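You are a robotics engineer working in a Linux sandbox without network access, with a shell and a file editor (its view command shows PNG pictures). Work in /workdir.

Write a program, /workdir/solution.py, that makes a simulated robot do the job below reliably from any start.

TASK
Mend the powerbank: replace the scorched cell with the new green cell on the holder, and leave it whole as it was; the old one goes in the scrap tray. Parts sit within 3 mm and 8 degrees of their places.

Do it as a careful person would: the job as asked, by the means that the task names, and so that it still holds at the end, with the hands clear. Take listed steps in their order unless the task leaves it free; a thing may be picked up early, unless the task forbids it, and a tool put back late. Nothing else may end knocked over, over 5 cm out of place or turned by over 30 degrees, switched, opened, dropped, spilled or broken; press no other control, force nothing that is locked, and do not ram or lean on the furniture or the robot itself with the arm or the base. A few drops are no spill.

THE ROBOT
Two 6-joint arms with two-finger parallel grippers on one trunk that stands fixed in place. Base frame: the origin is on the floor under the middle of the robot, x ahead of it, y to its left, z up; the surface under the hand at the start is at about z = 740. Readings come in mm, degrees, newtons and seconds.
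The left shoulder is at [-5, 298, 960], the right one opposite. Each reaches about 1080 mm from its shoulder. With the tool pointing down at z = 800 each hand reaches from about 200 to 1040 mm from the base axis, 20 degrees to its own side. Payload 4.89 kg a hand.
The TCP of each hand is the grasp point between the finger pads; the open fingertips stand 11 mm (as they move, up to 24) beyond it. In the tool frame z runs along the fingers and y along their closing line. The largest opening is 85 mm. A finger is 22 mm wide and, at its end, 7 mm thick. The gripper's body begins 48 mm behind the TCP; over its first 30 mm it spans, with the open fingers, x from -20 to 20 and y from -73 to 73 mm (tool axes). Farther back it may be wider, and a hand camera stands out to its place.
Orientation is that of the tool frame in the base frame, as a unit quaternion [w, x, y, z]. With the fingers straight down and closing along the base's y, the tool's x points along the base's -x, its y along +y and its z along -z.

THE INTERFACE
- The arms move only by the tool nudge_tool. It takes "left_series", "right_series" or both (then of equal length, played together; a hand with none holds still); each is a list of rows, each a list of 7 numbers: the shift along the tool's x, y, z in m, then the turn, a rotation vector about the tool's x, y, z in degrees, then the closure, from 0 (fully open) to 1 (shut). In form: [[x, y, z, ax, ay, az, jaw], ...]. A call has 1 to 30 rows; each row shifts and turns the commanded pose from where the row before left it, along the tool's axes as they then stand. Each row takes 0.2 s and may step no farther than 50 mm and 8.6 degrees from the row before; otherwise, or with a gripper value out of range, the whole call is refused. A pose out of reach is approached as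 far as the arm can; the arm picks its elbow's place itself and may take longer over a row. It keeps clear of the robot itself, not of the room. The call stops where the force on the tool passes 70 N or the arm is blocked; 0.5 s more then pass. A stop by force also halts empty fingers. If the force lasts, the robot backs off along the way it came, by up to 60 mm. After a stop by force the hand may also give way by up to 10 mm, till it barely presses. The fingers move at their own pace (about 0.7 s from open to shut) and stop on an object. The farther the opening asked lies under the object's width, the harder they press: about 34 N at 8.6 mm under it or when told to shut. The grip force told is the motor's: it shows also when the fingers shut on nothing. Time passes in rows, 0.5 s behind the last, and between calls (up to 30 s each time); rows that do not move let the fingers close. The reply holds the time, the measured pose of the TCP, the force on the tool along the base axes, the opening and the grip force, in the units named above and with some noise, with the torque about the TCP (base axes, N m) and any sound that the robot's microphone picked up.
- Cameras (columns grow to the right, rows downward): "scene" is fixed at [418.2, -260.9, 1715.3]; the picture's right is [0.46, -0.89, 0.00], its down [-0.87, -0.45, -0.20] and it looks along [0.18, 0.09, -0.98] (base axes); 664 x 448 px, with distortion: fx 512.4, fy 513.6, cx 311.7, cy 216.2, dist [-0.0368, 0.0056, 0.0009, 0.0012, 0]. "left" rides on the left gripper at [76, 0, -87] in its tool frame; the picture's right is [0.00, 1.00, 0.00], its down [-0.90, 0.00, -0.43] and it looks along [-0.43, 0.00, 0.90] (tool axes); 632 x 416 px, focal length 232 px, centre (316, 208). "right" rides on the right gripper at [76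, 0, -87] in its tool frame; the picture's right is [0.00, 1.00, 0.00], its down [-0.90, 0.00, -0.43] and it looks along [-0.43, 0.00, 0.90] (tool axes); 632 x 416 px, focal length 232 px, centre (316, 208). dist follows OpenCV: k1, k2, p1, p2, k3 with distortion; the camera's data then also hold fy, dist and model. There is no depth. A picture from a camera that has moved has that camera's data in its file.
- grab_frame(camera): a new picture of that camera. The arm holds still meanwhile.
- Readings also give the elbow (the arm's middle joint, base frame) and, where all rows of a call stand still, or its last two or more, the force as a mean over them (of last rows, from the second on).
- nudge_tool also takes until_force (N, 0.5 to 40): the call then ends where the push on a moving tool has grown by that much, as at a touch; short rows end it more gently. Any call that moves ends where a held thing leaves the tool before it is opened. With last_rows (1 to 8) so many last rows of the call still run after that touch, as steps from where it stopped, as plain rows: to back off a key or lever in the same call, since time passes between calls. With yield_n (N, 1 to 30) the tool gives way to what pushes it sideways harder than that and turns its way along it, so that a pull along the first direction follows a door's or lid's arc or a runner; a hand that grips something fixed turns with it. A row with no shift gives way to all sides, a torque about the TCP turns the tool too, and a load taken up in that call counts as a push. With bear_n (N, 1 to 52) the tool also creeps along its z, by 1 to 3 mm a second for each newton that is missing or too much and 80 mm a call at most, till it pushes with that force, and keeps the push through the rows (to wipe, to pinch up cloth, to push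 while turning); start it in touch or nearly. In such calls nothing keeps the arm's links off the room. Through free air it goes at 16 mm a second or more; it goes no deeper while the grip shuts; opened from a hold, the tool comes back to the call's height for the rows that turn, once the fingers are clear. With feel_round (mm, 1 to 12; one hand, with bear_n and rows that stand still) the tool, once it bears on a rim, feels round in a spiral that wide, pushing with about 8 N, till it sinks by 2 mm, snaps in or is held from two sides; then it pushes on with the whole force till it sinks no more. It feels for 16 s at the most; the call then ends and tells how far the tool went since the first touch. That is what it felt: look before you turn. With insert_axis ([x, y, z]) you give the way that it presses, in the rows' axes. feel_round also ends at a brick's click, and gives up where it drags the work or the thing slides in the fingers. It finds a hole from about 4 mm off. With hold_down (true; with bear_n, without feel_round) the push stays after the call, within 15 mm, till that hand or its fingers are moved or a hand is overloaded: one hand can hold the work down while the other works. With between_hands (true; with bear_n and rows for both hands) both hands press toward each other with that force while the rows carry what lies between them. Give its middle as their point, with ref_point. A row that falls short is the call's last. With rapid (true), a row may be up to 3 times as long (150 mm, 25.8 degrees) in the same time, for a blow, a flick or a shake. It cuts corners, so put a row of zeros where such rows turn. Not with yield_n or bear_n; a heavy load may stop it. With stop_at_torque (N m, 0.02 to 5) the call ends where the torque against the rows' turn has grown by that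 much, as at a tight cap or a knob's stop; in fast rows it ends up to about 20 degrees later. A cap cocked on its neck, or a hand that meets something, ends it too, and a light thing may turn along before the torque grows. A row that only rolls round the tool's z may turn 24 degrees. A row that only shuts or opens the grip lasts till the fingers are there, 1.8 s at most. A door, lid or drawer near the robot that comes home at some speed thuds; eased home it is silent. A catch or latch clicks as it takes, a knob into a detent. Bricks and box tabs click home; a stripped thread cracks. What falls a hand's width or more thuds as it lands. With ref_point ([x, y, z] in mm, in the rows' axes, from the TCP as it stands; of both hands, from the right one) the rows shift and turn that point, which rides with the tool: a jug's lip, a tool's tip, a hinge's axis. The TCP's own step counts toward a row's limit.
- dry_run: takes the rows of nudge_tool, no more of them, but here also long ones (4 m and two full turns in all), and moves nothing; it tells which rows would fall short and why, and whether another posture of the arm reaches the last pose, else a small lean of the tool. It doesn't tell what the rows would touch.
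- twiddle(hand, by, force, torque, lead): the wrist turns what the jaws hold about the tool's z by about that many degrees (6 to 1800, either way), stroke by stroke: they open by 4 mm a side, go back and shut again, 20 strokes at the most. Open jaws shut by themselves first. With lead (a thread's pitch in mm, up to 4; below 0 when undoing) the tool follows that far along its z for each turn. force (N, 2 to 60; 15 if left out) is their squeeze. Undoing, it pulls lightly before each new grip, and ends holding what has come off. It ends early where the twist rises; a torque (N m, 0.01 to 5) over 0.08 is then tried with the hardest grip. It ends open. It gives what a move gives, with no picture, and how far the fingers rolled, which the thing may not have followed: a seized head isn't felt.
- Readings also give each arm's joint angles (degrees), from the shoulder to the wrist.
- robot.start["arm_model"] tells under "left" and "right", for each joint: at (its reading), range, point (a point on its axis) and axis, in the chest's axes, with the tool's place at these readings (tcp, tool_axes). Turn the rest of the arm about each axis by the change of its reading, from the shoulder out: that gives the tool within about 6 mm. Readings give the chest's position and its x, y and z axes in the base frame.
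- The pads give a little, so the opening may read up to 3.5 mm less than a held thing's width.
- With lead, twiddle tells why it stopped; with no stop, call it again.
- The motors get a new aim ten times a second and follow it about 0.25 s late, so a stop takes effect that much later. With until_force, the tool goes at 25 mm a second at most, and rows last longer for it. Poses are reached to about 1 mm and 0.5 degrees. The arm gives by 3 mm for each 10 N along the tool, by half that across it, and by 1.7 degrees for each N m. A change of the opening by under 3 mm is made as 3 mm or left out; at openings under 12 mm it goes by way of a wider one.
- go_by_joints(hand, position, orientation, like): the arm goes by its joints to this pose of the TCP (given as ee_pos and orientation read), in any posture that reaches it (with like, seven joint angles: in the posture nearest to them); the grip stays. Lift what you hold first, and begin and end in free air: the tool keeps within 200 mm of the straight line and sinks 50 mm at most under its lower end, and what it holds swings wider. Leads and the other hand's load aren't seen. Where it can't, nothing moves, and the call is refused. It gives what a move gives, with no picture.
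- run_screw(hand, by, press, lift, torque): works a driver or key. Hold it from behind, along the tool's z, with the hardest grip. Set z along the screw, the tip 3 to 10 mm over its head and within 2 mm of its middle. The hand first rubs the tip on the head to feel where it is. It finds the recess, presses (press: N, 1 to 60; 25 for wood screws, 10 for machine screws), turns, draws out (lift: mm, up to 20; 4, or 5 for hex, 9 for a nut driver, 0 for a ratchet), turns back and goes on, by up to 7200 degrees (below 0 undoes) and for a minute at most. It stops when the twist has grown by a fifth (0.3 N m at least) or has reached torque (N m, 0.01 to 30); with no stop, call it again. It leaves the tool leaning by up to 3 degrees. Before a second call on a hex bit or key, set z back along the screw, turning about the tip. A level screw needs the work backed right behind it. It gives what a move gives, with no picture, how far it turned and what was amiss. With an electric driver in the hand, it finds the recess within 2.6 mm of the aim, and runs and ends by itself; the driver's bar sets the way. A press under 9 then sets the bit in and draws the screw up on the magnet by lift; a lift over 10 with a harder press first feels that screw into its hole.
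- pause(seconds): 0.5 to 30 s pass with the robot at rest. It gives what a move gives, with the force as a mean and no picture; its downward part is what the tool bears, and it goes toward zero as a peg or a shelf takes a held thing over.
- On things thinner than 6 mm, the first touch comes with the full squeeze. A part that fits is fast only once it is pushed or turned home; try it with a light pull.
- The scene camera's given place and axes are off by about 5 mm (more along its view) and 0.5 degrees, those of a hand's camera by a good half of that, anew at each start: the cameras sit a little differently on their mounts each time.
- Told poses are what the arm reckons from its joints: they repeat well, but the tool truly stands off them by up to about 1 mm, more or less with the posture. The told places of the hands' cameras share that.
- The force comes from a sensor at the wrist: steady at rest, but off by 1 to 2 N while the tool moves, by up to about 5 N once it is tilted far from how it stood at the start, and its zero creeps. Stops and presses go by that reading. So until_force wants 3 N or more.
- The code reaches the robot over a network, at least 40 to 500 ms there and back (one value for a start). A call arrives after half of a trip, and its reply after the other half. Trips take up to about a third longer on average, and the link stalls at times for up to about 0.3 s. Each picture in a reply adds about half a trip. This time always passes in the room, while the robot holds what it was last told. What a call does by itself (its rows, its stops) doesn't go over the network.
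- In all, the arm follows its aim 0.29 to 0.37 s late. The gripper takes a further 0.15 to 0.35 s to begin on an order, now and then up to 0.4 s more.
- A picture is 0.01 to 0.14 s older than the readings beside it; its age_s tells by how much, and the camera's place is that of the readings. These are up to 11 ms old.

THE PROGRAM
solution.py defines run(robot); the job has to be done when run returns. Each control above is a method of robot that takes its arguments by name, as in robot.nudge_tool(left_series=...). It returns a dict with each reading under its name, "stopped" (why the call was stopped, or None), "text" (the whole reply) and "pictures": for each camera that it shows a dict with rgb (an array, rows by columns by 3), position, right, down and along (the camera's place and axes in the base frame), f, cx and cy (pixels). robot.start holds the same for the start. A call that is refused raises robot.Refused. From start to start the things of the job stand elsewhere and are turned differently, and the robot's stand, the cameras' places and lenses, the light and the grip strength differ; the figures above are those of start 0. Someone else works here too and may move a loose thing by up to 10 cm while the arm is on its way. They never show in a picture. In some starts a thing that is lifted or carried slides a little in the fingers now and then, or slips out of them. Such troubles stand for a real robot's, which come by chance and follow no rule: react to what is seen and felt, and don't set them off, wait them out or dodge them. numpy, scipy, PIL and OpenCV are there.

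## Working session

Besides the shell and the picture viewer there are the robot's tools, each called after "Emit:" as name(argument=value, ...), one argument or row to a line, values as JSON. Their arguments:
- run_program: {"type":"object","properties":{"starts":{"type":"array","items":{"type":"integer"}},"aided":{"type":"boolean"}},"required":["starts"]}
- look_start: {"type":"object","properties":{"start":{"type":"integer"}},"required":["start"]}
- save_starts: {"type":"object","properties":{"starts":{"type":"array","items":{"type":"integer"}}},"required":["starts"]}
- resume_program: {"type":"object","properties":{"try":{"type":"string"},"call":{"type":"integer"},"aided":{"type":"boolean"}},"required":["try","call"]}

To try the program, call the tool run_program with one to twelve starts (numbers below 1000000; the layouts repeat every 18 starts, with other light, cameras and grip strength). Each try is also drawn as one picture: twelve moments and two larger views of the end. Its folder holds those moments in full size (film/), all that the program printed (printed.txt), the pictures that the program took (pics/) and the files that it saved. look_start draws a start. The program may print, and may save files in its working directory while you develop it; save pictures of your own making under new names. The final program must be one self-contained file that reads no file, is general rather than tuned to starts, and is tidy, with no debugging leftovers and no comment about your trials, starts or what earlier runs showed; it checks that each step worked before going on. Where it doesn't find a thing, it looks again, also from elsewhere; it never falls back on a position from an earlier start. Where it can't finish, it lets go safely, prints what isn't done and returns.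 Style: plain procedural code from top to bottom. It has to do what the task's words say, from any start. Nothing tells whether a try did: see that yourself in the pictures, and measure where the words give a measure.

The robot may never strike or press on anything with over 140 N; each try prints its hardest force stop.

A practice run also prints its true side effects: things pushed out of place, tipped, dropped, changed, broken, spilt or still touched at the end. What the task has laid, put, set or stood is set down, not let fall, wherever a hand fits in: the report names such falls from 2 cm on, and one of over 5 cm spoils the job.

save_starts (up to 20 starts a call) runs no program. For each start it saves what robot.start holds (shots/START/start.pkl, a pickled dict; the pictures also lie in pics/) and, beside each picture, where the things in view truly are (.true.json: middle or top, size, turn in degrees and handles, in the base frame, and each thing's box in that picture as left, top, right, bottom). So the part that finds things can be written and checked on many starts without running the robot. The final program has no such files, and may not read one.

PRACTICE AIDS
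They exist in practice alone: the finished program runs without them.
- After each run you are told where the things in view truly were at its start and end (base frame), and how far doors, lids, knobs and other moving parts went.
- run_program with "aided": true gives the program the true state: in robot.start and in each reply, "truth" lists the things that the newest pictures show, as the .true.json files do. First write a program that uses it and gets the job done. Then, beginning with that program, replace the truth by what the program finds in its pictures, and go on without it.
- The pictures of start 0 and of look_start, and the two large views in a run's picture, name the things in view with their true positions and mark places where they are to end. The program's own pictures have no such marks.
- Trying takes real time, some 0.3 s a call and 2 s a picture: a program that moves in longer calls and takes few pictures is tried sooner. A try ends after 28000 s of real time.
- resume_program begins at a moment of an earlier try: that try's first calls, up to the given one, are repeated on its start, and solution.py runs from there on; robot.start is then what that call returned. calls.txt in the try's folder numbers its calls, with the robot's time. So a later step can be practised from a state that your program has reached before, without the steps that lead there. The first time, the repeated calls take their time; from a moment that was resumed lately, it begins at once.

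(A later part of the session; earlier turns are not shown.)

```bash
        spots = [spot for spot in spots if usable("right", spot @ inverse(state["load"]["pose"]), 30)]
        if not spots:
            raise Trouble("the tray cannot be reached")
        spot = max(spots, key=lambda spot: (hands_apart(spot @ inverse(state["load"]["pose"]), 30),
                                            spot[:3, 0] @ state["places"][name][:3, 0]))
        carry_over(spot)
        seen, score = search([look("right")], "tray")
        if score < 0.3:
            raise Trouble("the tray is no longer where it was")
        if distance(seen, tray) < 12:
            break
        tray = remember("tray", seen)
    set_down(spot)
    if not in_tray(locate("tray"), locate(name)):
        raise Trouble("the scorched cell is not in the tray")


def fetch(name):
    """Take up a part in the grip that suits its seat, setting it down to grip anew where need be."""
    for _ in range(5):
        place = locate(name)
        suits = np.linalg.norm(turn_between(choose_grip(name, place)[0], usual_grip(name, place))) < 5
        if not suits:
            survey()
        pick_up(name, place)
        if suits:
            return
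        set_aside()
    raise Trouble(f"the {name} cannot be gripped the right way round")


def press_home():
    """Push the load down firmly and ease off again; tell whether it snapped in."""
    snapped = False
    rest = state["reply"]["right_ft_force"][2]
    for _ in range(4):
        missing = (21 if snapped else 30) - (state["reply"]["right_ft_force"][2] - rest)
        if missing < 3:
            break
        nudge("right", [(0, 0, min(missing, 21) * 0.33 / 8000, 0, 0, 0)] * 8 + [np.zeros(6)] * 2)
        snapped |= any(sound in state["reply"]["text"] for sound in ("snap", "click"))
    pushed = state["reply"]["right_ft_force"][2] - rest
    nudge("right", [(0, 0, -pushed * 0.3 / 4000, 0, 0, 0)] * 4)
    return snapped


def put_in(name):
    """Bring a part to its seat, and press it home if it is a push fit."""
    hold_bank()
    fetch(name)
    if not state["holding"]:
        set_aside()
        hold_bank()
        fetch(name)
    seat = seat_of(name)
    aim = seat @ pose(y=0.04 * (inverse(state["bank"]) @ seat)[1, 3])
    carry_over(aim)
    hover, lead_in = {"lid": (27, 4.0), "clamp": (12, 5.5)}.get(name, (22, 2.0))
    for x, y in ((0, 0), (0.8, 0), (-0.8, 0), (0, 0.8), (0, -0.8)):
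        for _ in range(2):
            goal = aim @ pose(x, y) @ inverse(in_hand(("right", "left")))
            if lean_of(goal @ DOWN) > 12:
                raise Trouble(f"the {name} has turned in the fingers")
            settle(pose(z=hover) @ goal)
        move("right", pose(z=-3) @ goal, step=1.5, until_force=4)
        if height_of(tool("right")) - height_of(goal) < lead_in:
            break
        move("right", pose(z=hover) @ goal, step=6)
    else:
        raise Trouble(f"the {name} does not go into its seat")
    snapped = name in CELLS or press_home()
    release(21 if name in CELLS else GRIPS[name][1])
    if not sits(bank_views(), name) or not snapped:
        raise Trouble(f"the {name} is not home in its seat")
    state["lid on"] = name == "lid"


def check_good_cell():
    if not sits(bank_views(), "good cell"):
        put_in("good cell")


def put_bank_back():
    """Let go of the bank and, if it was moved to make room, return it to where it lay."""
    let_go_of_bank()
    state["places"]["bank"] = state["bank"]
    bank = state["bank"] = at_height(locate("bank"), 0)
    if "home" in state:
        survey()
        if margin(free_room("bank", bank), thing_balls("bank", state["home"]))[0] > 0:
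            shift_bank(bank, state["home"])
            state["bank"] = at_height(locate("bank"), 0)
            if distance(state["bank"], state["home"]) > 10:
                raise Trouble("the bank is not back in its place")


def empty_hand():
    """Set down whatever the right hand holds, and raise it."""
    load = state["load"]
    if load and load["name"] in SEATED:
        lift()
        set_aside()
    elif load:
        move("right", pose(z=-CARRY - 5) @ tool("right"), step=2, until_force=4)
        release(load["width"] + 12)
    elif height_of(tool("right")) < 60 and state["jaw"]["right"] == 1 and opening_of("right") > 2:
        release(opening_of("right") + 4)
    rise("right", 80, step=10)


def let_go_safely():
    """Leave nothing in the hands, and both hands clear of the table."""
    try:
        empty_hand()
    except Trouble:
        if state["load"]:
            move("right", at_height(tool("right"), 20), step=2, until_force=4)
            release(state["load"]["width"] + 8)
    let_go_of_bank()
    rise("right", 150)


def persist(step, *arguments):
    """Do a step; when it goes wrong, free the right hand and begin the step again."""
    for tries_left in range(6, -1, -1):
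        try:
            if tries_left < 6:
                empty_hand()
            step(*arguments)
            return
        except Trouble as trouble:
            if not tries_left:
                raise
            print(f"Trying again: {trouble}.")


def run(robot):
    chest = np.array(robot.start["chest position"])
    hands = ("left", "right")
    state.clear()
    state.update({"robot": robot, "reply": robot.start, "load": None, "holding": False, "lid on": True,
                  "side": 0, "places": {}, "jaw": dict.fromkeys(hands, 0.0),
                  "mount": dict.fromkeys(hands, np.eye(4)),
                  "shoulder": {hand: chest + robot.start["arm_model"][hand]["point"][0] for hand in hands}})
    steps = [("find the mat", find_mat),
             ("find the powerbank", calibrate),
             ("take off the lid", take_off, "lid"),
             ("take out the clamp", take_off, "clamp"),
             ("find the scorched cell", find_scorched_side),
             ("lay the scorched cell in the scrap tray", scrap_old_cell),
             ("put in the new cell", put_in, "new cell"),
             ("check the other cell", check_good_cell),
             ("press the clamp home", put_in, "clamp"),
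             ("press the lid home", put_in, "lid"),
             ("leave the powerbank where it lay", put_bank_back)]
    try:
        while steps:
            persist(*steps[0][1:])
            steps.pop(0)
        print("The powerbank is mended.")
    except Trouble as trouble:
        print(f"Stopped: {trouble}. Not done: {'; '.join(step[0] for step in steps)}.")
    try:
        let_go_safely()
    except Trouble as trouble:
        print(f"The hands could not be taken clear: {trouble}.")
E
cat > dev/post.py <<'E'


# ======== DEV LOGGING ========
import builtins as _b, time as _time, pickle as _pk, traceback as _tb, os as _os
_N={'calls':0,'truth':[],'depth':0}
def _log(*a):
    with open('log.txt','a') as f: _b.print(' '*_N['depth']+' '.join(str(x) for x in a),file=f)
def print(*a):
    _log('PRINT',*a); _b.print('[%d]'%_N['calls'],*a)
def _six(T): return '('+' '.join('%.1f'%v for v in np.r_[T[:3,3],Rotation.from_matrix(T[:3,:3]).as_euler('ZYX',degrees=True)])+')'
def _f(x):
    if isinstance(x,np.ndarray): return _six(x) if x.shape==(4,4) else str(np.round(x,1).tolist()) if x.size<12 else 'arr'
    if isinstance(x,dict): return 'v%s'%x.get('n','')
    if isinstance(x,(list,tuple)): return '['+','.join(_f(v) for v in x)+']'
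    if isinstance(x,float): return '%.2f'%x
    return getattr(x,'__name__',str(x))
class _Robot:
    def __init__(s,r): s.r=r; s.start=r.start; s.Refused=r.Refused
    def __getattr__(s,n):
        def g(**k):
            r=getattr(s.r,n)(**k); _N['calls']+=1
            if n=='grab_frame':
                _N['truth']=[t for t in r.get('truth') or [] if 'centre' in t and ('cell' in t['name'] or t['name'] in('powerbank','powerbank lid','scrap tray'))]
                _log('#%d pic'%_N['calls'],k['camera'],*['%s%s %d %d;'%(t['name'].replace('powerbank','pb').replace(' ','')[:7],[int(v) for v in t['centre']],t['yaw'],t['tilt']) for t in _N['truth']])
            else:
                h='left' if 'left_series' in k else 'right'
                w,x,y,z=r[h+'_orientation']; T=pose(*r[h+'_ee_pos']); T[:3,:3]=Rotation.from_quat([x,y,z,w]).as_matrix()
                _log('#%d'%_N['calls'],r['t'],h[0],_six(T@DOWN),'F',r[h+'_ft_force'],'w',r[h+'_gripper_width'],r[h+'_gripper_force'],*[l.replace('the force on the tool changed by as much as was asked; the commanded pose now lies on the row\'s line, as far along as the tool got','TOUCH')[:260] for l in r['text'].split('\n') if not l.startswith(('left_','right_','chest','t:')) and 'joints allow' not in l])
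            return r
        return g
_os_dump=[]
def _wrap(n,enter):
    f=globals()[n]
    def g(*a,**k):
        if enter: _log('>',n,*[_f(x) for x in a])
        _N['depth']+=1; t=_time.process_time()
        try: r=f(*a,**k)
        finally: _N['depth']-=1
        if n=='look': r['n']=_N['calls']
        elif r is not None or not enter: _log('=',n,*([] if enter else [_f(x) for x in a if not isinstance(x,np.ndarray)]),'->',_f(r),'%.1fs'%(_time.process_time()-t) if _time.process_time()-t>1 else '')
        if n in('calibrate','hold_bank','find_mat'): _log('  state',*[k+_f(state[k]) for k in('mat','bank') if k in state],*[h+_f(m) for h,m in state['mount'].items()])
        return r
    g.__name__=n; globals()[n]=g
for _n in 'persist find_mat calibrate locate hold_bank make_room shift_bank pick_up pull_out set_aside set_down fetch press_home let_go_of_bank empty_hand in_hand sits still_there'.split(): _wrap(_n,True)
for _n in 'look search choose_spot choose_grip'.split(): _wrap(_n,False)
_refine=refine
def refine(views,name,guess,*a,**k):
    import sys
    r=_refine(views,name,guess,*a,**k)
    if sys._getframe(1).f_code.co_name not in('search','<listcomp>'): _log('~ refine',name,_f(views),'d',_six(inverse(guess)@r),'like',*['%.2f'%likeness(v,name,r) for v in views])
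    return r
_run=run
def run(robot):
    try: _run(_Robot(robot))
    except Exception: _log(_tb.format_exc()); raise
    finally: _pk.dump({k:v for k,v in state.items() if k not in('robot','reply','survey')},open('state.pkl','wb'))
E
cat > build.sh <<'E'
#!/bin/sh
cd /workdir; cat src/*.py > solution.py
[ "$1" = final ] || cat dev/post.py $1 >> solution.py
python3 -c "import solution" && wc -l solution.py
E
chmod +x build.sh; ./build.sh; cat > t3.py <<'E'
exec(open('dev/off.py').read())
import pickle
for s in range(0,36):
    st=pickle.load(open(f'shots/{s}/start.pkl','rb'))
    state['shoulder']={h:np.array([0,0,960])+st['arm_model'][h]['point'][0] for h in('left','right')}
    V=[make_view(st['pictures'][h]) for h in('left','right')]
    state['mat']=mat_in(V)
    th={t['name']:t for c in ['scene','left','right'] for t in json.load(open(f'shots/{s}/pics/000_{c}.true.json'))['things'] if 'centre' in t}
    o=[]
    for n,tn in [('bank','powerbank'),('new cell','green cell'),('tray','scrap tray')]:
        t=time.time();P,sc=search(V[1:],n)
        if P is not None and tn in th: o.append('%s %.2f d%.0f a%.0f %.1fs'%(n,sc,np.linalg.norm(P[:2,3]-th[tn]['centre'][:2]),wrap(yaw_of(P)-th[tn]['yaw']),time.time()-t))
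    B=pose(*th['powerbank']['centre'][:2],740,th['powerbank']['yaw'])
    print(s,state['mat'].ravel().round(),holdable(B),round(wrist('left',B@HOLD)[1]),*o,sep=' | ')
E
python3 t3.py
```

```text
1312 solution.py
0 | [ 385. -500.  730.   -2.] | True | 145 | bank 0.62 d31 a180 0.1s | new cell 0.85 d4 a0 0.0s | tray 0.87 d5 a-180 0.1s
1 | [ 535. -492.  880.   -5.] | True | 122 | bank 0.66 d1 a-0 0.1s | new cell 0.84 d1 a1 0.0s
2 | [ 490. -548.  830.  -55.] | True | 143 | bank 0.62 d329 a-16 0.2s | new cell 0.36 d248 a114 0.1s | tray 0.85 d7 a-1 0.0s
3 | [ 440. -598.  778. -102.] | True | 125 | bank 0.69 d33 a-180 0.1s | new cell 0.77 d1 a0 0.0s | tray 0.88 d2 a0 0.1s
4 | [ 540. -498.  882.   -5.] | False | 53 | bank 0.55 d3 a-0 0.1s | new cell 0.68 d3 a-1 0.0s
5 | [ 435. -492.  782.   -2.] | True | 143 | bank 0.66 d33 a-180 0.1s | new cell 0.85 d5 a-0 0.0s
6 | [ 585. -495.  922.   -5.] | True | 137 | bank 0.73 d36 a179 0.2s | new cell 0.73 d2 a0 0.0s | tray 0.65 d6 a179 0.1s
7 | [ 395. -495.  732.   -5.] | False | 29 | bank 0.66 d2 a0 0.3s | new cell 0.70 d3 a0 0.1s | tray 0.90 d3 a179 0.1s
8 | [ 542. -542.  882.  -55.] | False | 74 | bank 0.57 d4 a1 0.1s | new cell 0.71 d2 a1 0.0s | tray 0.85 d4 a-0 0.1s
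9 | [ 482. -495.  832.    5.] | True | 114 | bank 0.71 d23 a-179 0.1s | new cell 0.74 d8 a-1 0.1s | tray 0.91 d4 a-0 0.1s
10 | [ 588. -492.  930.   -2.] | False | 175 | bank 0.78 d4 a1 0.1s | new cell 0.91 d1 a0 0.0s | tray 0.91 d2 a-180 0.1s
11 | [ 485. -502.  828.    0.] | True | 133 | bank 0.58 d6 a1 0.1s | new cell 0.78 d7 a1 0.0s | tray 0.92 d6 a3 0.0s
12 | [ 538. -498.  882.   -8.] | False | 29 | bank 0.58 d37 a-169 0.2s | new cell 0.77 d3 a1 0.0s | tray 0.91 d4 a178 0.1s
13 | [ 540. -500.  885.   -5.] | True | 71 | bank 0.62 d33 a-42 0.1s | new cell 0.77 d2 a-0 0.0s | tray 0.64 d7 a177 0.1s
14 | [ 488. -498.  832.   -8.] | True | 52 | bank 0.68 d36 a180 0.1s | new cell 0.90 d6 a0 0.0s | tray 0.83 d7 a-179 0.0s
15 | [ 362. -495.  632.   -8.] | True | 74 | bank 0.70 d33 a-180 0.2s | new cell 0.82 d2 a-0 0.1s | tray 0.94 d1 a-1 0.1s
16 | [ 438. -598.  782. -102.] | False | 84 | bank 0.71 d33 a179 0.2s | new cell 0.74 d4 a-1 0.1s | tray 0.88 d6 a-1 0.1s
17 | [ 485. -490.  832.    0.] | True | 139 | bank 0.71 d7 a0 0.1s | new cell 0.82 d4 a1 0.1s | tray 0.48 d7 a-3 0.0s
18 | [ 390. -490.  728.   -5.] | True | 145 | bank 0.64 d4 a0 0.1s | new cell 0.80 d4 a1 0.0s | tray 0.89 d3 a3 0.0s
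19 | [ 540. -492.  878.   -5.] | True | 122 | bank 0.68 d2 a-0 0.1s | new cell 0.83 d1 a-0 0.1s | tray 0.87 d4 a1 0.1s
20 | [ 485. -552.  832.  -50.] | True | 143 | bank 0.54 d320 a-16 0.2s | new cell 0.75 d1 a-0 0.0s | tray 0.89 d3 a-0 0.0s
21 | [ 438. -598.  782. -105.] | True | 125 | bank 0.71 d35 a180 0.1s | new cell 0.64 d11 a180 0.1s | tray 0.88 d3 a1 0.0s
22 | [ 540. -488.  878.   -2.] | False | 53 | bank 0.62 d36 a170 0.1s | new cell 0.50 d6 a1 0.0s | tray 0.79 d5 a-1 0.0s
23 | [ 438. -495.  775.   -8.] | True | 144 | bank 0.75 d2 a0 0.1s | new cell 0.85 d2 a-0 0.0s | tray 0.19 d50 a90 0.0s
24 | [ 590. -492.  928.   -2.] | True | 137 | bank 0.36 d51 a-36 0.2s | new cell 0.88 d2 a0 0.1s | tray 0.90 d5 a0 0.0s
25 | [ 388. -495.  732.   -2.] | False | 29 | bank 0.59 d32 a-180 0.2s | new cell 0.68 d10 a-180 0.1s | tray 0.89 d4 a-0 0.1s
26 | [ 532. -552.  882.  -58.] | False | 74 | bank 0.47 d68 a-92 0.1s | new cell 0.70 d6 a0 0.0s
27 | [ 485. -498.  830.   -5.] | True | 114 | bank 0.69 d33 a180 0.1s | tray 0.83 d4 a180 0.1s
28 | [ 592. -490.  935.   -2.] | False | 175 | bank 0.73 d5 a1 0.1s | new cell 0.86 d6 a-0 0.0s | tray 0.89 d4 a-180 0.0s
29 | [ 490. -498.  832.   -8.] | True | 133 | bank 0.38 d74 a-148 0.1s | new cell 0.72 d6 a0 0.0s | tray 0.74 d4 a0 0.0s
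30 | [ 538. -495.  880.   -2.] | False | 29 | bank 0.58 d34 a180 0.2s | new cell 0.82 d1 a1 0.1s | tray 0.91 d2 a-180 0.0s
31 | [ 542. -500.  885.   -5.] | True | 71 | bank 0.70 d35 a-179 0.1s | new cell 0.75 d1 a-0 0.0s | tray 0.86 d5 a180 0.1s
32 | [ 488. -495.  830.   -1.] | True | 52 | bank 0.69 d31 a-179 0.1s | new cell 0.90 d2 a0 0.1s | tray 0.58 d5 a-89 0.1s
33 | [ 290. -492.  632.    0.] | True | 74 | bank 0.71 d31 a-179 0.1s | new cell 0.61 d3 a-0 0.1s | tray 0.89 d5 a-1 0.1s
34 | [ 442. -598.  782. -105.] | False | 84 | bank 0.73 d291 a28 0.2s | new cell 0.78 d4 a-0 0.1s | tray 0.89 d4 a180 0.1s
35 | [ 490. -500.  832.   -2.] | True | 139 | bank 0.76 d4 a0 0.1s | new cell 0.79 d2 a-1 0.1s
```

```bash
cd /workdir && cat build.sh && wc -l src/* dev/* && cat src/10_geometry.py src/20_vision.py
```

```text
#!/bin/sh
cd /workdir; cat src/*.py > solution.py
[ "$1" = final ] || cat dev/post.py $1 >> solution.py
python3 -c "import solution" && wc -l solution.py
  143 src/10_geometry.py
  230 src/20_vision.py
  210 src/30_arms.py
  147 src/40_look.py
  526 src/50_steps.py
   30 dev/e1.py
   24 dev/e2.py
   26 dev/e3.py
   25 dev/e4.py
   48 dev/e5.py
   70 dev/lib0.py
   24 dev/off.py
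   56 dev/post.py
 1559 total
"""Mend the powerbank.

The left hand holds the bank by its display block. The right hand takes off the lid and
the cell clamp, lays the scorched cell in the scrap tray, puts the new cell in with its
red end to the display, and presses the clamp and the lid home again.

Lengths are in mm and angles in degrees. A pose is a 4 x 4 matrix. The bank's own x runs
from the display to the far end of the lid; a cell's x runs away from its red end.
"""
import cv2
import numpy as np
from scipy import ndimage
from scipy.spatial.transform import Rotation

TABLE = 740.0

state = {}


class Trouble(Exception):
    """A step did not work out."""


# ---------------------------------------------------------------- poses

def pose(x=0.0, y=0.0, z=0.0, yaw=0.0, pitch=0.0, roll=0.0):
    result = np.eye(4)
    result[:3, :3] = Rotation.from_euler("ZYX", [yaw, pitch, roll], degrees=True).as_matrix()
    result[:3, 3] = x, y, z
    return result


def inverse(frame):
    return np.linalg.inv(frame)


def apply(frame, points):
    return np.asarray(points, float) @ frame[:3, :3].T + frame[:3, 3]


def wrap(angle):
    return (angle + 180.0) % 360.0 - 180.0


def yaw_of(frame):
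    return np.degrees(np.arctan2(frame[1, 0], frame[0, 0]))


def lean_of(frame):
    """The angle between a frame's z and the vertical."""
    return np.degrees(np.arccos(np.clip(frame[2, 2], -1, 1)))


def distance(a, b):
    return np.linalg.norm(a[:3, 3] - b[:3, 3])


def turn_between(a, b):
    return Rotation.from_matrix(a[:3, :3].T @ b[:3, :3]).as_rotvec(degrees=True)


def at_height(frame, height):
    return pose(z=TABLE + height - frame[2, 3]) @ frame


def height_of(frame):
    return frame[2, 3] - TABLE


DOWN = pose(roll=180)


# ---------------------------------------------------------------- shapes

def rounded(x0, x1, half_width, radius):
    """The outline of a rectangle with rounded corners, anticlockwise."""
    y = half_width - radius
    corners = [(x1 - radius, y), (x0 + radius, y), (x0 + radius, -y), (x1 - radius, -y)]
    arc = np.radians([0, 30, 60, 90] if radius else [0])
    return [(cx + radius * np.cos(a + i * np.pi / 2), cy + radius * np.sin(a + i * np.pi / 2))
            for i, (cx, cy) in enumerate(corners) for a in arc]


def prism(outline, low, high, side, top, bottom=None, frame=np.eye(4)):
    """The faces of an upright prism, each as its corners and its colour."""
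    under = apply(frame, [(x, y, low) for x, y in outline])
    over = apply(frame, [(x, y, high) for x, y in outline])
    walls = [(np.array([under[i - 1], under[i], over[i], over[i - 1]]), side)
             for i in range(len(outline))]
    return walls + [(over, top), (under[::-1], bottom)]


def shape(faces):
    """Faces, drawn in their order, with points along the edges between them."""
    normals = np.array([np.cross(c[1] - c[0], c[2] - c[1]) for c, _ in faces])
    owner = {(tuple(c[i - 1]), tuple(c[i])): k for k, (c, _) in enumerate(faces) for i in range(len(c))}
    points, tangents, inner, outer = [], [], [], []
    for (a, b), k in owner.items():
        edge = np.subtract(b, a)
        count = int(np.ceil(np.linalg.norm(edge) / 2.5)) if faces[k][1] else 0
        for i in range(count):
            points.append(a + edge * (i + 0.5) / count)
            tangents.append(edge / np.linalg.norm(edge))
            inner.append(k)
            outer.append(owner[b, a])
    return {"corners": np.vstack([c for c, _ in faces]),
            "starts": np.cumsum([0] + [len(c) for c, _ in faces]),
            "colours": np.array([colour or 0 for _, colour in faces]), "normals": normals,
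            "points": np.array(points), "tangents": np.array(tangents),
            "inner": np.array(inner), "outer": np.array(outer)}


def cell_shape(colour):
    angles = np.radians(np.arange(0, 360, 15))
    circle = np.column_stack([np.cos(angles), np.sin(angles)])
    return shape(prism(9.0 * circle, -21.5, 32.5, colour, None, frame=pose(pitch=90))
                 + prism(9.1 * circle, -31.5, -21.5, RED, None, frame=pose(pitch=90)))


MAT, BLUE, GREEN, RED, ORANGE, BROWN, WHITE, BLACK = range(1, 9)

BLOCK_FACES = (prism(rounded(-64, -30, 30, 5), 0, 30, None, WHITE)
               + prism(rounded(-57, -37, 15, 1.5), 30, 30.2, None, BLACK))
SHAPES = {
    "bank": shape(prism(rounded(-30, 64, 30, 5), 6, 30, BLUE, BLUE) + BLOCK_FACES),
    "open bank": shape(prism(rounded(-30, 64, 30, 5), 0, 6, None, WHITE) + BLOCK_FACES),
    "lid": shape(prism(rounded(-47, 47, 30, 5), -12, 12, BLUE, BLUE, BLUE)),
    "clamp": shape(prism(rounded(-6, 6, 2.25, 0), -12, 7, ORANGE, ORANGE, ORANGE)
                   + prism(rounded(-8, 8, 26, 0), 6, 12, ORANGE, ORANGE, ORANGE)),
    "new cell": cell_shape(GREEN),
    "good cell": cell_shape(GREEN),
    "old cell": cell_shape(BROWN),
    "tray": shape(prism(rounded(-60, 60, 55, 10), 0, 28, RED, RED)),
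}
MAIN_COLOUR = {"bank": BLUE, "open bank": BLACK, "lid": BLUE, "clamp": ORANGE, "tray": RED,
               "new cell": GREEN, "good cell": GREEN, "old cell": BROWN}
CELLS = ("new cell", "good cell", "old cell")
SEATED = ("lid", "clamp") + CELLS

# The ways in which each thing can lie on the table.
RESTS = {"bank": [pose()], "open bank": [pose()], "tray": [pose()], "lid": [pose(z=12)],
         "clamp": [pose(z=12), pose(z=10.9, roll=-37), pose(z=8, pitch=90), pose(z=12, roll=180)],
         **{name: [pose(z=9)] for name in CELLS}}


# ---------------------------------------------------------------- pictures

MAT_TINT = np.array([0.64, 1.0, 1.18])


def hue_saturation_value(rgb):
    return cv2.split(cv2.cvtColor(rgb.astype(np.float32), cv2.COLOR_RGB2HSV))


def closed(mask, size):
    disc = cv2.getStructuringElement(cv2.MORPH_ELLIPSE, (size, size))
    return cv2.morphologyEx(mask.astype(np.uint8), cv2.MORPH_CLOSE, disc) > 0


def opened(mask, size):
    return ~closed(~mask, size)


def colour_masks(rgb):
    """Where each colour shows, once the camera's cast is taken out by the tint of the mat."""
    smooth = cv2.GaussianBlur(rgb, (0, 0), 0.7) + 1.0
    hue, saturation, value = hue_saturation_value(smooth)
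    matlike = (hue > 175) & (hue < 211) & (saturation > 0.25) & (saturation < 0.68) & (value > 30)
    level = 90.0
    if matlike.sum() > 2000:
        tint = np.median(smooth[matlike] / smooth[matlike][:, 1:2], axis=0)
        hue, saturation, value = hue_saturation_value(smooth * MAT_TINT / tint)
        level = np.median(value[matlike])
    hue = (hue + 40) % 360 - 40

    def band(low, high, least_saturation, least_value):
        return (hue > low) & (hue <= high) & (saturation > least_saturation) & (value > least_value)

    digits = band(195, 225, 0.5, 0)
    dark = value < 0.6 * level
    orange = band(12, 42, 0.68, 25) | band(12, 42, 0.35, 1.5 * level)
    return {MAT: band(182, 209, 0.34, 12),
            BLUE: band(210, 240, 0.5, 12) | band(211, 232, 0.33, 1.1 * level),
            GREEN: closed(band(115, 175, 0.3, 14), 5),
            RED: closed(band(-25, 11, 0.42, 16), 3),
            ORANGE: closed(orange, 3),
            BROWN: closed(opened(band(12, 55, 0.22, 8) & ~band(12, 42, 0.74, 50), 3), 7),
            WHITE: (saturation < 0.25) & (value > 0.7 * level),
            BLACK: dark | (closed(dark, 15) & digits)}


def make_view(picture):
    """A picture with its camera as a pose (x right, y down, z along) and its colour masks."""
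    axes = np.column_stack([picture["right"], picture["down"], picture["along"]])
    camera = pose(*picture["position"])
    camera[:3, :3] = Rotation.from_matrix(axes).as_matrix()
    rgb = np.asarray(picture["rgb"], np.float32)
    return {"rgb": rgb, "masks": colour_masks(rgb), "told": camera, "camera": camera,
            "focal": picture["f"], "centre": np.array([picture["cx"], picture["cy"]]) - 0.5}


def pixels(view, points):
    """Where points given in the camera's frame show in its picture."""
    return points[..., :2] / np.maximum(points[..., 2:], 1.0) * view["focal"] + view["centre"]


def project(view, points):
    return pixels(view, apply(inverse(view["camera"]), points))


def point_under(view, pixel, height):
    """The point at a height over the table that shows at a pixel."""
    camera = view["camera"]
    ray = camera[:3, :3] @ np.append((pixel - view["centre"]) / view["focal"], 1.0)
    return camera[:3, 3] + ray * (TABLE + height - camera[2, 3]) / min(ray[2], -1e-3)


def sample(image, places):
    places = np.clip(places, -1e4, 1e4).astype(np.float32)
    return cv2.remap(image.astype(np.float32), places[..., 0], places[..., 1], cv2.INTER_LINEAR)


def facing(model, relative):
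    eye = inverse(relative)[:3, 3]
    return ((eye - model["corners"][model["starts"][:-1]]) * model["normals"]).sum(1) > 0


def draw(view, model, relative):
    """The colours that a shape would show at a pose relative to the camera."""
    canvas = np.zeros(view["rgb"].shape[:2], np.uint8)
    corners = np.clip(pixels(view, apply(relative, model["corners"])), -2e3, 2e3)
    corners = np.round(corners * 16).astype(np.int32)
    for k in np.flatnonzero(facing(model, relative)):
        cv2.fillConvexPoly(canvas, corners[model["starts"][k]:model["starts"][k + 1]],
                           int(model["colours"][k]), shift=4)
    return canvas


def outline(view, model, relative):
    """The points where a shape's colours end, with their pixels, outward normals and colours."""
    shown = model["colours"] * facing(model, relative)
    colours = shown[model["inner"]]
    keep = (colours > 0) & (colours != shown[model["outer"]])
    points, colours = model["points"][keep], colours[keep]
    places = pixels(view, apply(relative, points))
    along = pixels(view, apply(relative, points + 0.1 * model["tangents"][keep])) - places
    normals = along[:, ::-1] * [-1, 1] / (np.linalg.norm(along, axis=1, keepdims=True) + 1e-9)
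    canvas = draw(view, model, relative)
    limit = np.array(canvas.shape[::-1]) - 1
    inside, outside = (np.clip(np.round(places + step * normals), 0, limit).astype(int) for step in (-2, 2))
    keep = ((canvas[inside[:, 1], inside[:, 0]] == colours) & (canvas[outside[:, 1], outside[:, 0]] != colours)
            & (places > 4).all(1) & (places < limit - 4).all(1))
    return points[keep], places[keep], normals[keep], colours[keep]


def match_edges(view, model, relative, reach):
    """For each outline point, the nearest end of its colour across the outline, if there is one."""
    points, places, normals, colours = outline(view, model, relative)
    if not len(points):
        return points, places, normals
    steps = np.arange(-reach - 3, reach + 3.1, 0.5)
    lines = places[:, None] + steps[:, None] * normals[:, None]
    profile = np.zeros(lines.shape[:2])
    for colour in np.unique(colours):
        profile[colours == colour] = sample(view["masks"][colour], lines[colours == colour])
    fall = ndimage.correlate1d(profile, np.r_[np.ones(5), 0, -np.ones(5)] / 5, axis=1)[:, 6:-6]
    best = np.argmax(fall - 0.2 * np.abs(steps[6:-6]) / max(reach, 6), axis=1)
    found = fall[np.arange(len(best)), best] > 0.6
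    offset = steps[6:-6][best]
    across = offset[:, None] + np.arange(-2.5, 2.6, 0.5)
    shades = sample(view["rgb"], places[:, None] + across[..., None] * normals[:, None])
    beyond = shades[:, -2:].mean(1, keepdims=True)
    contrast = shades[:, :2].mean(1, keepdims=True) - beyond
    strength = (contrast ** 2).sum(2)
    share = np.clip(((shades - beyond) * contrast).sum(2) / (strength + 1e-6), 0, 1)
    offset = offset + np.where(strength[:, 0] > 200, 0.5 * share.sum(1) - 2.75, 0)
    return points[found], (places + offset[:, None] * normals)[found], normals[found]


def adjust(views, model, relatives, spread, reaches):
    """The unknowns that lay a shape's outline on the pictures' edges.

    relatives(unknowns) gives the shape's pose relative to each view's camera; spread tells
    how far from zero each unknown is likely to be.
    """
    spread = np.asarray(spread, float)
    scaled = np.zeros(len(spread))

    def misses(values, matches):
        return np.concatenate([((pixels(view, apply(relative, points)) - edges) * normals).sum(1)
                               for view, relative, (points, edges, normals)
                               in zip(views, relatives(values * spread), matches)])

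    for reach in reaches:
        matches = [match_edges(view, model, relative, reach)
                   for view, relative in zip(views, relatives(scaled * spread))]
        miss = misses(scaled, matches)
        slope = np.column_stack([(misses(scaled + 1e-3 * unit, matches) - miss) / 1e-3
                                 for unit in np.eye(len(spread))])
        step = np.zeros(len(spread))
        for _ in range(6):
            weighted = slope.T * 0.5 / (1 + ((miss + slope @ step) / (0.25 * reach)) ** 2)
            step = -np.linalg.solve(weighted @ slope + np.eye(len(spread)), weighted @ miss + scaled)
        scaled += step
    return scaled * spread


def refine(views, name, guess, spread, reaches=(10, 6, 4, 3, 2)):
    """A thing's pose near a guess; spread is for x, y, z, yaw, pitch and roll in level axes."""
    level = pose(*guess[:3, 3], yaw_of(guess))
    lying = inverse(level) @ guess
    seen = [inverse(view["camera"]) @ level for view in views]
    change = adjust(views, SHAPES[name], lambda v: [s @ pose(*v) @ lying for s in seen], spread, reaches)
    place = level @ pose(*change) @ lying
    if name in CELLS:
        return pose(*place[:3, 3], yaw_of(place), -np.degrees(np.arcsin(place[2, 0])))
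    return place


def likeness(view, name, place):
    """From 0 to 1, how well a picture agrees with a thing lying at a pose."""
    canvas = draw(view, SHAPES[name], inverse(view["camera"]) @ place)
    x, y, width, height = cv2.boundingRect(canvas)
    if width * height < 30:
        return 0.0
    window = np.s_[max(y - 6, 0):y + height + 6, max(x - 6, 0):x + width + 6]
    canvas = canvas[window]
    colours, areas = np.unique(canvas[canvas > 0], return_counts=True)
    filled = [view["masks"][colour][window][canvas == colour].mean() for colour in colours]
    gap = cv2.distanceTransform((canvas == 0).astype(np.uint8), cv2.DIST_L2, 3)
    fringe = view["masks"][MAIN_COLOUR[name]][window][(gap > 1.5) & (gap < 5)]
    return np.average(filled, weights=np.sqrt(areas)) - fringe.sum() / max(fringe.size, 1)


def candidates(view, name, lifts):
    """Rough poses of a thing, a few for each patch of its colour that lies on or near the mat."""
    model, colour = SHAPES[name], MAIN_COLOUR[name]
    own = model["points"][model["colours"][model["inner"]] == colour]
    extent = np.sort(np.ptp(own, axis=0))
    mask = opened(view["masks"][colour], 3).astype(np.uint8)
    _, _, sizes, centres = cv2.connectedComponentsWithStats(mask)
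    found = []
    for area, centre in zip(sizes[1:, cv2.CC_STAT_AREA], centres[1:]):
        point = point_under(view, centre, 15)
        scale = apply(inverse(view["camera"]), point)[2] / view["focal"]
        if off_mat(point) > 130 or not 0.12 < area * scale ** 2 / (extent[1] * extent[2]) < 4:
            continue
        for rest in RESTS[name]:
            guesses = []
            for lift in lifts:
                for yaw in range(-180, 180, 15):
                    turned = pose(z=lift, yaw=yaw) @ rest
                    middle = apply(turned, own.mean(0))
                    guesses.append(pose(*(point_under(view, centre, middle[2]) - middle)) @ turned)
            found.append(guesses)
    return found


def search(views, name, others=()):
    """The likeliest pose of a thing in some pictures, and its likeness. It is none of the others."""
    def mean_likeness(place):
        return np.mean([likeness(view, name, place) for view in views])

    loose = len(views) > 1 and name in SEATED
    spread = [10, 10, 8, 15, 15, 15] if loose else [10, 10, 1, 15, 0.3, 0.3]
    best, best_score = None, -1.0
    for guesses in candidates(views[0], name, (0, 10, 20, 30) if loose else (0,)):
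        for place in sorted(guesses, key=mean_likeness)[-3:]:
            place = refine(views, name, refine(views, name, place, spread), spread)
            score = mean_likeness(place) - 0.002 * off_mat(place[:3, 3])
            if score > best_score and all(distance(place, other) > 10 for other in others):
                best, best_score = place, score
    return best, best_score
```

```bash
cd /workdir && cat src/30_arms.py src/40_look.py
```

```text
# ---------------------------------------------------------------- room for the arms

GRID_STEP = 2.5
GRID_CORNER = np.array([100.0, -900.0])
GRID = GRID_CORNER + GRID_STEP * np.stack(np.mgrid[:440, :560], axis=-1)
THINGS_TOP = 31.0
LEAFLET_TOP, LEAFLET_SLOPE = 270.0, 0.5

# Balls (x, y, z, radius in the tool's frame) round the gripper's body and its camera.
BODY_BALLS = [(0, 0, -90, 41), (0, 0, -160, 44), (-42, 0, -98, 26), (81, 0, -98, 22)]


def off_mat(points):
    """How far points lie outside the mat; 0 on it."""
    low, high = state["mat"]
    flat = np.asarray(points)[..., :2]
    return np.maximum(np.maximum(low - flat, flat - high).max(-1), 0)


def fingertip(opening):
    """How far the fingertips stand beyond the TCP."""
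    return 24 - 57 * (1 - np.sqrt(1 - (opening / 114 - 0.105) ** 2))


def wrist(hand, goal):
    """For a tool pose: the arm's bearing, its last joint's turn, and the centres of its wrist joints."""
    side = 1 if hand == "left" else -1
    centre = apply(goal, [0, 0, -242])
    x, y, _ = centre - state["shoulder"][hand]
    bearing = np.arctan2(y, x) + side * np.arcsin(min(133 / np.hypot(x, y), 1))
    across = np.array([-np.sin(bearing), np.cos(bearing), 0])
    link = np.cross(across, goal[:3, 2])
    link /= np.linalg.norm(link)
    twist = np.arctan2(link @ goal[:3, 1], link @ goal[:3, 0])
    joints = centre + np.array([0 * link, 100 * link, 100 * link + side * 133 * across])
    return np.degrees(bearing), np.degrees(twist), joints


def hand_balls(goal, opening):
    """Balls that fill a gripper at a tool pose."""
    tip = fingertip(opening)
    finger = [(6, opening / 2 + 4, tip - 6, 6), (-6, opening / 2 + 4, tip - 6, 6),
              (0, opening / 2 + 6, tip - 28, 12), (0, 0.3 * opening + 25, -48, 22)]
    balls = np.array(finger + [(x, -y, z, r) for x, y, z, r in finger] + BODY_BALLS, float)
    return np.column_stack([apply(goal, balls[:, :3]), balls[:, 3]])


def arm_balls(hand, goal, opening):
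    joints = wrist(hand, goal)[2]
    return np.vstack([hand_balls(goal, opening), np.column_stack([joints, np.full(3, 64)])])


def usable(hand, goal, opening=85.0):
    """Whether an arm reaches a pose, clear of the table, the wall and the leaflet behind the mat."""
    _, twist, joints = wrist(hand, goal)
    if abs(twist) > 166 or not 200 < np.linalg.norm(joints[2] - state["shoulder"][hand]) < 805:
        return False
    x, y, z, radius = arm_balls(hand, goal, opening).T
    height = z - TABLE
    low, high = state["mat"]
    in_leaflet = (x + 1.12 * radius > high[0] + LEAFLET_SLOPE * height) & (height - radius < LEAFLET_TOP)
    in_leaflet &= (y - radius < high[1] + 110) & (goal[0, 3] < high[0] - 10)
    in_wall = y - radius < low[1] - 170
    in_table = (height - radius < 8) & (radius > 20)
    return not (in_leaflet | in_wall | in_table).any()


def hands_apart(right, opening, left=None):
    """Whether the right hand at a pose keeps clear of the left arm."""
    own = arm_balls("right", right, opening)
    other = arm_balls("left", tool("left") if left is None else left, 60.0)
    gaps = np.linalg.norm(own[:, None, :3] - other[:, :3], axis=2) - own[:, None, 3] - other[:, 3]
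    return gaps.min() > 10


def on_grid(view, mask):
    """A picture's mask laid out on the table."""
    points = np.dstack([GRID, np.full(GRID.shape[:2], TABLE)])
    return sample(mask, project(view, points)) > 0.5


def free_room(name, place):
    """For each place on the table, how far off the nearest thing is, leaving one thing out."""
    view = state["survey"]
    corners = pixels(view, apply(inverse(view["camera"]) @ place, SHAPES[name]["corners"]))
    own = cv2.fillConvexPoly(np.zeros(view["rgb"].shape[:2], np.uint8),
                             cv2.convexHull(np.round(corners).astype(np.int32)), 1)
    own = cv2.dilate(own, np.ones((9, 9), np.uint8)) > 0
    low, high = state["mat"]
    rim = ((GRID < low + 10) | (GRID > high - 10)).any(-1)
    free = on_grid(view, view["masks"][MAT] | own) | (on_grid(view, view["masks"][WHITE]) & rim)
    return ndimage.distance_transform_edt(closed(free, 5)) * GRID_STEP


def thing_balls(name, place):
    points = apply(place, SHAPES[name]["points"][::12])
    return np.column_stack([points[:, :2], np.full(len(points), TABLE), np.full(len(points), 2.0)])


def margin(room, balls, shifts=np.zeros((1, 2))):
    """For each shift over the table, the least gap between some balls and the things that lie there."""
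    over = np.maximum(balls[:, 2] - TABLE - THINGS_TOP, 0)
    low = over < balls[:, 3]
    cells = (balls[low, :2] + shifts[:, None] - GRID_CORNER) / GRID_STEP
    gaps = sample(room, cells[..., ::-1]) - np.sqrt(balls[low, 3] ** 2 - over[low] ** 2)
    return gaps.min(1)


def mat_points(border):
    low, high = state["mat"]
    return np.mgrid[low[0] + border:high[0] - border:8, low[1] + border:high[1] - border:8].reshape(2, -1).T


# ---------------------------------------------------------------- moving

def tool(hand):
    result = pose(*state["reply"][hand + "_ee_pos"])
    w, x, y, z = state["reply"][hand + "_orientation"]
    result[:3, :3] = Rotation.from_quat([x, y, z, w]).as_matrix()
    return result


def opening_of(hand):
    return state["reply"][hand + "_gripper_width"]


def nudge(hand, rows, **options):
    rows = [[float(value) for value in row] + [state["jaw"][hand]] for row in rows]
    try:
        state["reply"] = state["robot"].nudge_tool(**{hand + "_series": rows}, **options)
    except state["robot"].Refused as refusal:
        raise Trouble(f"a move was refused: {refusal}") from refusal
    load = state["load"]
    if load and hand == "right":
        state["places"][load["name"]] = tool("right") @ load["pose"]
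        if opening_of("right") < load["width"] - 5:
            state["load"] = None
            raise Trouble(f"the {load['name']} slipped out of the fingers")
    return state["reply"]["stopped"]


def set_opening(hand, opening):
    state["jaw"][hand] = float(np.clip(1 - opening / 85, 0, 1))
    nudge(hand, [np.zeros(6)])


def path(hand, start, goal, step):
    """Poses along a straight way that turns the way round which the wrist allows."""
    quarter = pose(yaw=90)
    swing = sum(wrist(hand, goal)[:2]) - sum(wrist(hand, start)[:2])
    swing += wrap(yaw_of(goal @ quarter) - yaw_of(start @ quarter) - swing)
    lean = turn_between(start, pose(yaw=-swing) @ goal)
    count = int(max(distance(start, goal) / step, (abs(swing) + np.linalg.norm(lean)) / 8)) + 1
    poses = []
    for share in np.linspace(0, 1, count + 1):
        between = pose(*(start[:3, 3] * (1 - share) + goal[:3, 3] * share), swing * share)
        between[:3, :3] @= start[:3, :3] @ Rotation.from_rotvec(lean * share, degrees=True).as_matrix()
        poses.append(between)
    return poses


def move(hand, goal, step=35.0, until_force=None):
    """Go straight to a pose. With until_force, tell whether a touch ended the move."""
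    poses = path(hand, tool(hand), goal, step)
    rows = [np.append((inverse(a) @ b)[:3, 3] / 1000, turn_between(a, b)) for a, b in zip(poses, poses[1:])]
    options = {"until_force": until_force} if until_force else {}
    for first in range(0, len(rows), 30):
        stopped = nudge(hand, rows[first:first + 30], **options)
        if stopped and until_force:
            return True
        if stopped:
            raise Trouble(f"the {hand} arm was {stopped}")
    if not until_force and distance(tool(hand), goal) > 8:
        raise Trouble(f"the {hand} arm fell short of its aim")
    return False


def settle(goal):
    """Bring the right hand to a pose as closely as it goes."""
    for _ in range(3):
        move("right", goal, step=10)
        if distance(tool("right"), goal) < 0.3 and np.linalg.norm(turn_between(tool("right"), goal)) < 0.3:
            return


def rise(hand, height, step=20.0):
    if height_of(tool(hand)) < height - 2:
        move(hand, at_height(tool(hand), height), step)


def travel(goal):
    """Take the right hand over the things on the table, and round the left arm, to a pose."""
    def clear(way):
        return all(hands_apart(between, opening_of("right"))
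                   for a, b in zip(way, way[1:]) for between in path("right", a, b, 25)[1:])

    rise("right", min(height_of(goal), 75))
    start = tool("right")
    ways = [[start, goal]]
    if state["holding"]:
        x, y, _ = apply(state["bank"], [110, 0, 0])
        ways += [[start, pose(x - end[0, 3], y - end[1, 3], 0) @ end, goal] for end in (start, goal)]
        ways = [way for way in ways if clear(way) and all(usable("right", stop) for stop in way[1:-1])]
    if not ways:
        let_go_of_bank()
        ways = [[start, goal]]
    for stop in ways[0][1:]:
        move("right", stop, step=25 if state["load"] else 40)


# ---------------------------------------------------------------- looking

FLAT = [8, 8, 0.01, 10, 0.01, 0.01]
MOUNT = [3, 3, 6, 0.4, 0.4, 0.4]
SURE = {"bank": 0.7, "open bank": 0.45, "lid": 0.7, "clamp": 0.6, "tray": 0.6,
        "new cell": 0.55, "good cell": 0.55, "old cell": 0.45}


def look(hand):
    view = make_view(state["robot"].grab_frame(camera=hand)["pictures"][hand])
    view["camera"] = view["told"] @ state["mount"][hand]
    return view


def mat_in(views):
    """The corners of as much of the mat as some pictures show, or None."""
    seen = opened(np.any([on_grid(view, view["masks"][MAT]) for view in views], axis=0), 3)
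    patches, count = ndimage.label(opened(closed(seen, 5), 9))
    areas = ndimage.sum(patches > 0, patches, range(1, count + 1)) * GRID_STEP ** 2
    if not count or areas.max() < 15000:
        return None
    return np.percentile(GRID[patches == np.argmax(areas) + 1], [0.3, 99.7], axis=0)


def survey_pose(side=0.0):
    low, high = state["mat"]
    return pose(low[0] + 165, (low[1] + high[1]) / 2 + side, TABLE + 310, 180) @ DOWN


def survey():
    """Take a picture of the whole mat."""
    travel(survey_pose())
    state["survey"] = look("right")


def find_mat():
    state["mat"] = mat_in([make_view(state["robot"].start["pictures"][hand]) for hand in ("left", "right")])
    park_left()
    for y in (-250, -450, -50):
        if state["mat"] is None:
            move("right", pose(560, y, TABLE + 340, 180) @ DOWN)
            state["mat"] = mat_in([look("right")])
    for _ in range(3):
        before = state["mat"]
        if before is None:
            raise Trouble("the mat is nowhere to be seen")
        survey()
        state["mat"] = mat_in([state["survey"]])
        if state["mat"] is not None and np.abs(state["mat"] - before).max() < 40:
            return
    raise Trouble("the mat cannot be made out")


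def close_views(point):
    """Two pictures of a place from close by."""
    headings = [180, 225, 135, 270, 90]
    if state["holding"] and np.linalg.norm(point - state["bank"][:3, 3]) < 100:
        headings.insert(0, yaw_of(state["bank"]))
    pairs = [[pose(*point[:2], TABLE + 105, heading) @ pose(back, side) @ DOWN for side in (-35, 35)]
             for back in (-15, 25, 65) for heading in headings]
    pairs = [pair for pair in pairs if all(usable("right", goal) for goal in pair)]
    if not pairs:
        raise Trouble("a thing lies out of reach")
    views = []
    for goal in max(pairs, key=lambda pair: all(hands_apart(goal, 85) for goal in pair)):
        rise("right", 75)
        state["jaw"]["right"] = 0.0
        travel(goal)
        views.append(look("right"))
    return views


def remember(name, place):
    """Note where a thing is. The lid and the clamp look the same both ways round: keep their way."""
    before = state["places"].get(name)
    if name in ("lid", "clamp") and before is not None and before[:3, 1] @ place[:3, 1] < 0:
        place = place @ pose(yaw=180)
    state["places"][name] = place
    return place


def locate(name):
    """Find a thing: where it was last seen, or else anywhere on the table."""
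    others = [place for other, place in state["places"].items() if other != name and other in CELLS]
    others = others if name in CELLS else []
    rough = state["places"].get(name)
    if rough is None:
        rough = search([state["survey"]], name, others)[0]
    for side in (0, -110, 110, None):
        for _ in range(2 if rough is not None else 0):
            place, score = search(close_views(rough[:3, 3]), name, others)
            if score < 0.3:
                break
            if score > SURE[name] and np.linalg.norm((place - rough)[:2, 3]) < 45:
                return remember(name, place)
            rough = place
        if side is not None:
            travel(survey_pose(side))
            rough = search([look("right")], name, others)[0]
    raise Trouble(f"the {name} is nowhere to be seen")


def still_there(name, place):
    """Check with a new picture that a thing has not been moved since it was found."""
    view = look("right")
    now = refine([view], name, place, FLAT, reaches=(6, 4, 3, 2))
    if distance(now, place) > 2.5 or likeness(view, name, now) < SURE[name] - 0.2:
        raise Trouble(f"the {name} is no longer where it was")


def calibrate():
    """Find how the right camera truly sits on its hand, from the bank seen from several sides."""
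    bank = at_height(locate("bank"), 0)
    x, y, _ = apply(bank, [0, 0, 0])
    views = []
    for heading, height in ((180, 130), (110, 60), (180, 55), (250, 60)):
        goals = [pose(x - back, y, TABLE + height, heading) @ DOWN for back in range(0, 120, 15)]
        travel(max(goals, key=lambda goal: usable("right", goal)))
        views.append(look("right"))
    seen = [inverse(view["told"]) @ bank for view in views]
    found = adjust(views, SHAPES["bank"],
                   lambda v: [inverse(pose(*v[:6])) @ s @ pose(v[6], v[7], 0, v[8]) for s in seen],
                   MOUNT + [8, 8, 5], (16, 10, 6, 4, 3, 2, 2))
    bank = bank @ pose(found[6], found[7], 0, found[8])
    for view in views:
        view["camera"] = view["told"] @ pose(*found[:6])
        if likeness(view, "bank", bank) < SURE["bank"] or distance(refine([view], "bank", bank, FLAT), bank) > 1.2:
            raise Trouble("the pictures of the bank do not agree")
    state["mount"]["right"] = pose(*found[:6])
    state["bank"] = state["places"]["bank"] = bank


def in_hand(hands=("right",)):
    """Measure how the load sits in the right hand's fingers."""
    load = state["load"]
    name, held = load["name"], tool("right") @ load["pose"]
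    views = [look(hand) for hand in hands]
    spread = [6, 6, 6, 3, 10, 3] if len(views) > 1 else [6, 6, 3, 3, 4, 3]
    places = [refine(views, name, held, spread, reaches=(12, 8, 5, 3, 2, 2))]
    if min(likeness(view, name, places[0]) for view in views) < SURE[name]:
        places += [refine(views, name, held @ pose(x, 0, z, pitch=pitch), spread, reaches=(12, 8, 5, 3, 2, 2))
                   for x in (-8, 0, 8) for z in (-6, 0) for pitch in (-20, 0, 20)]
    place = max(places, key=lambda place: sum(likeness(view, name, place) for view in views))
    load["pose"] = inverse(tool("right")) @ place
    return load["pose"]
```

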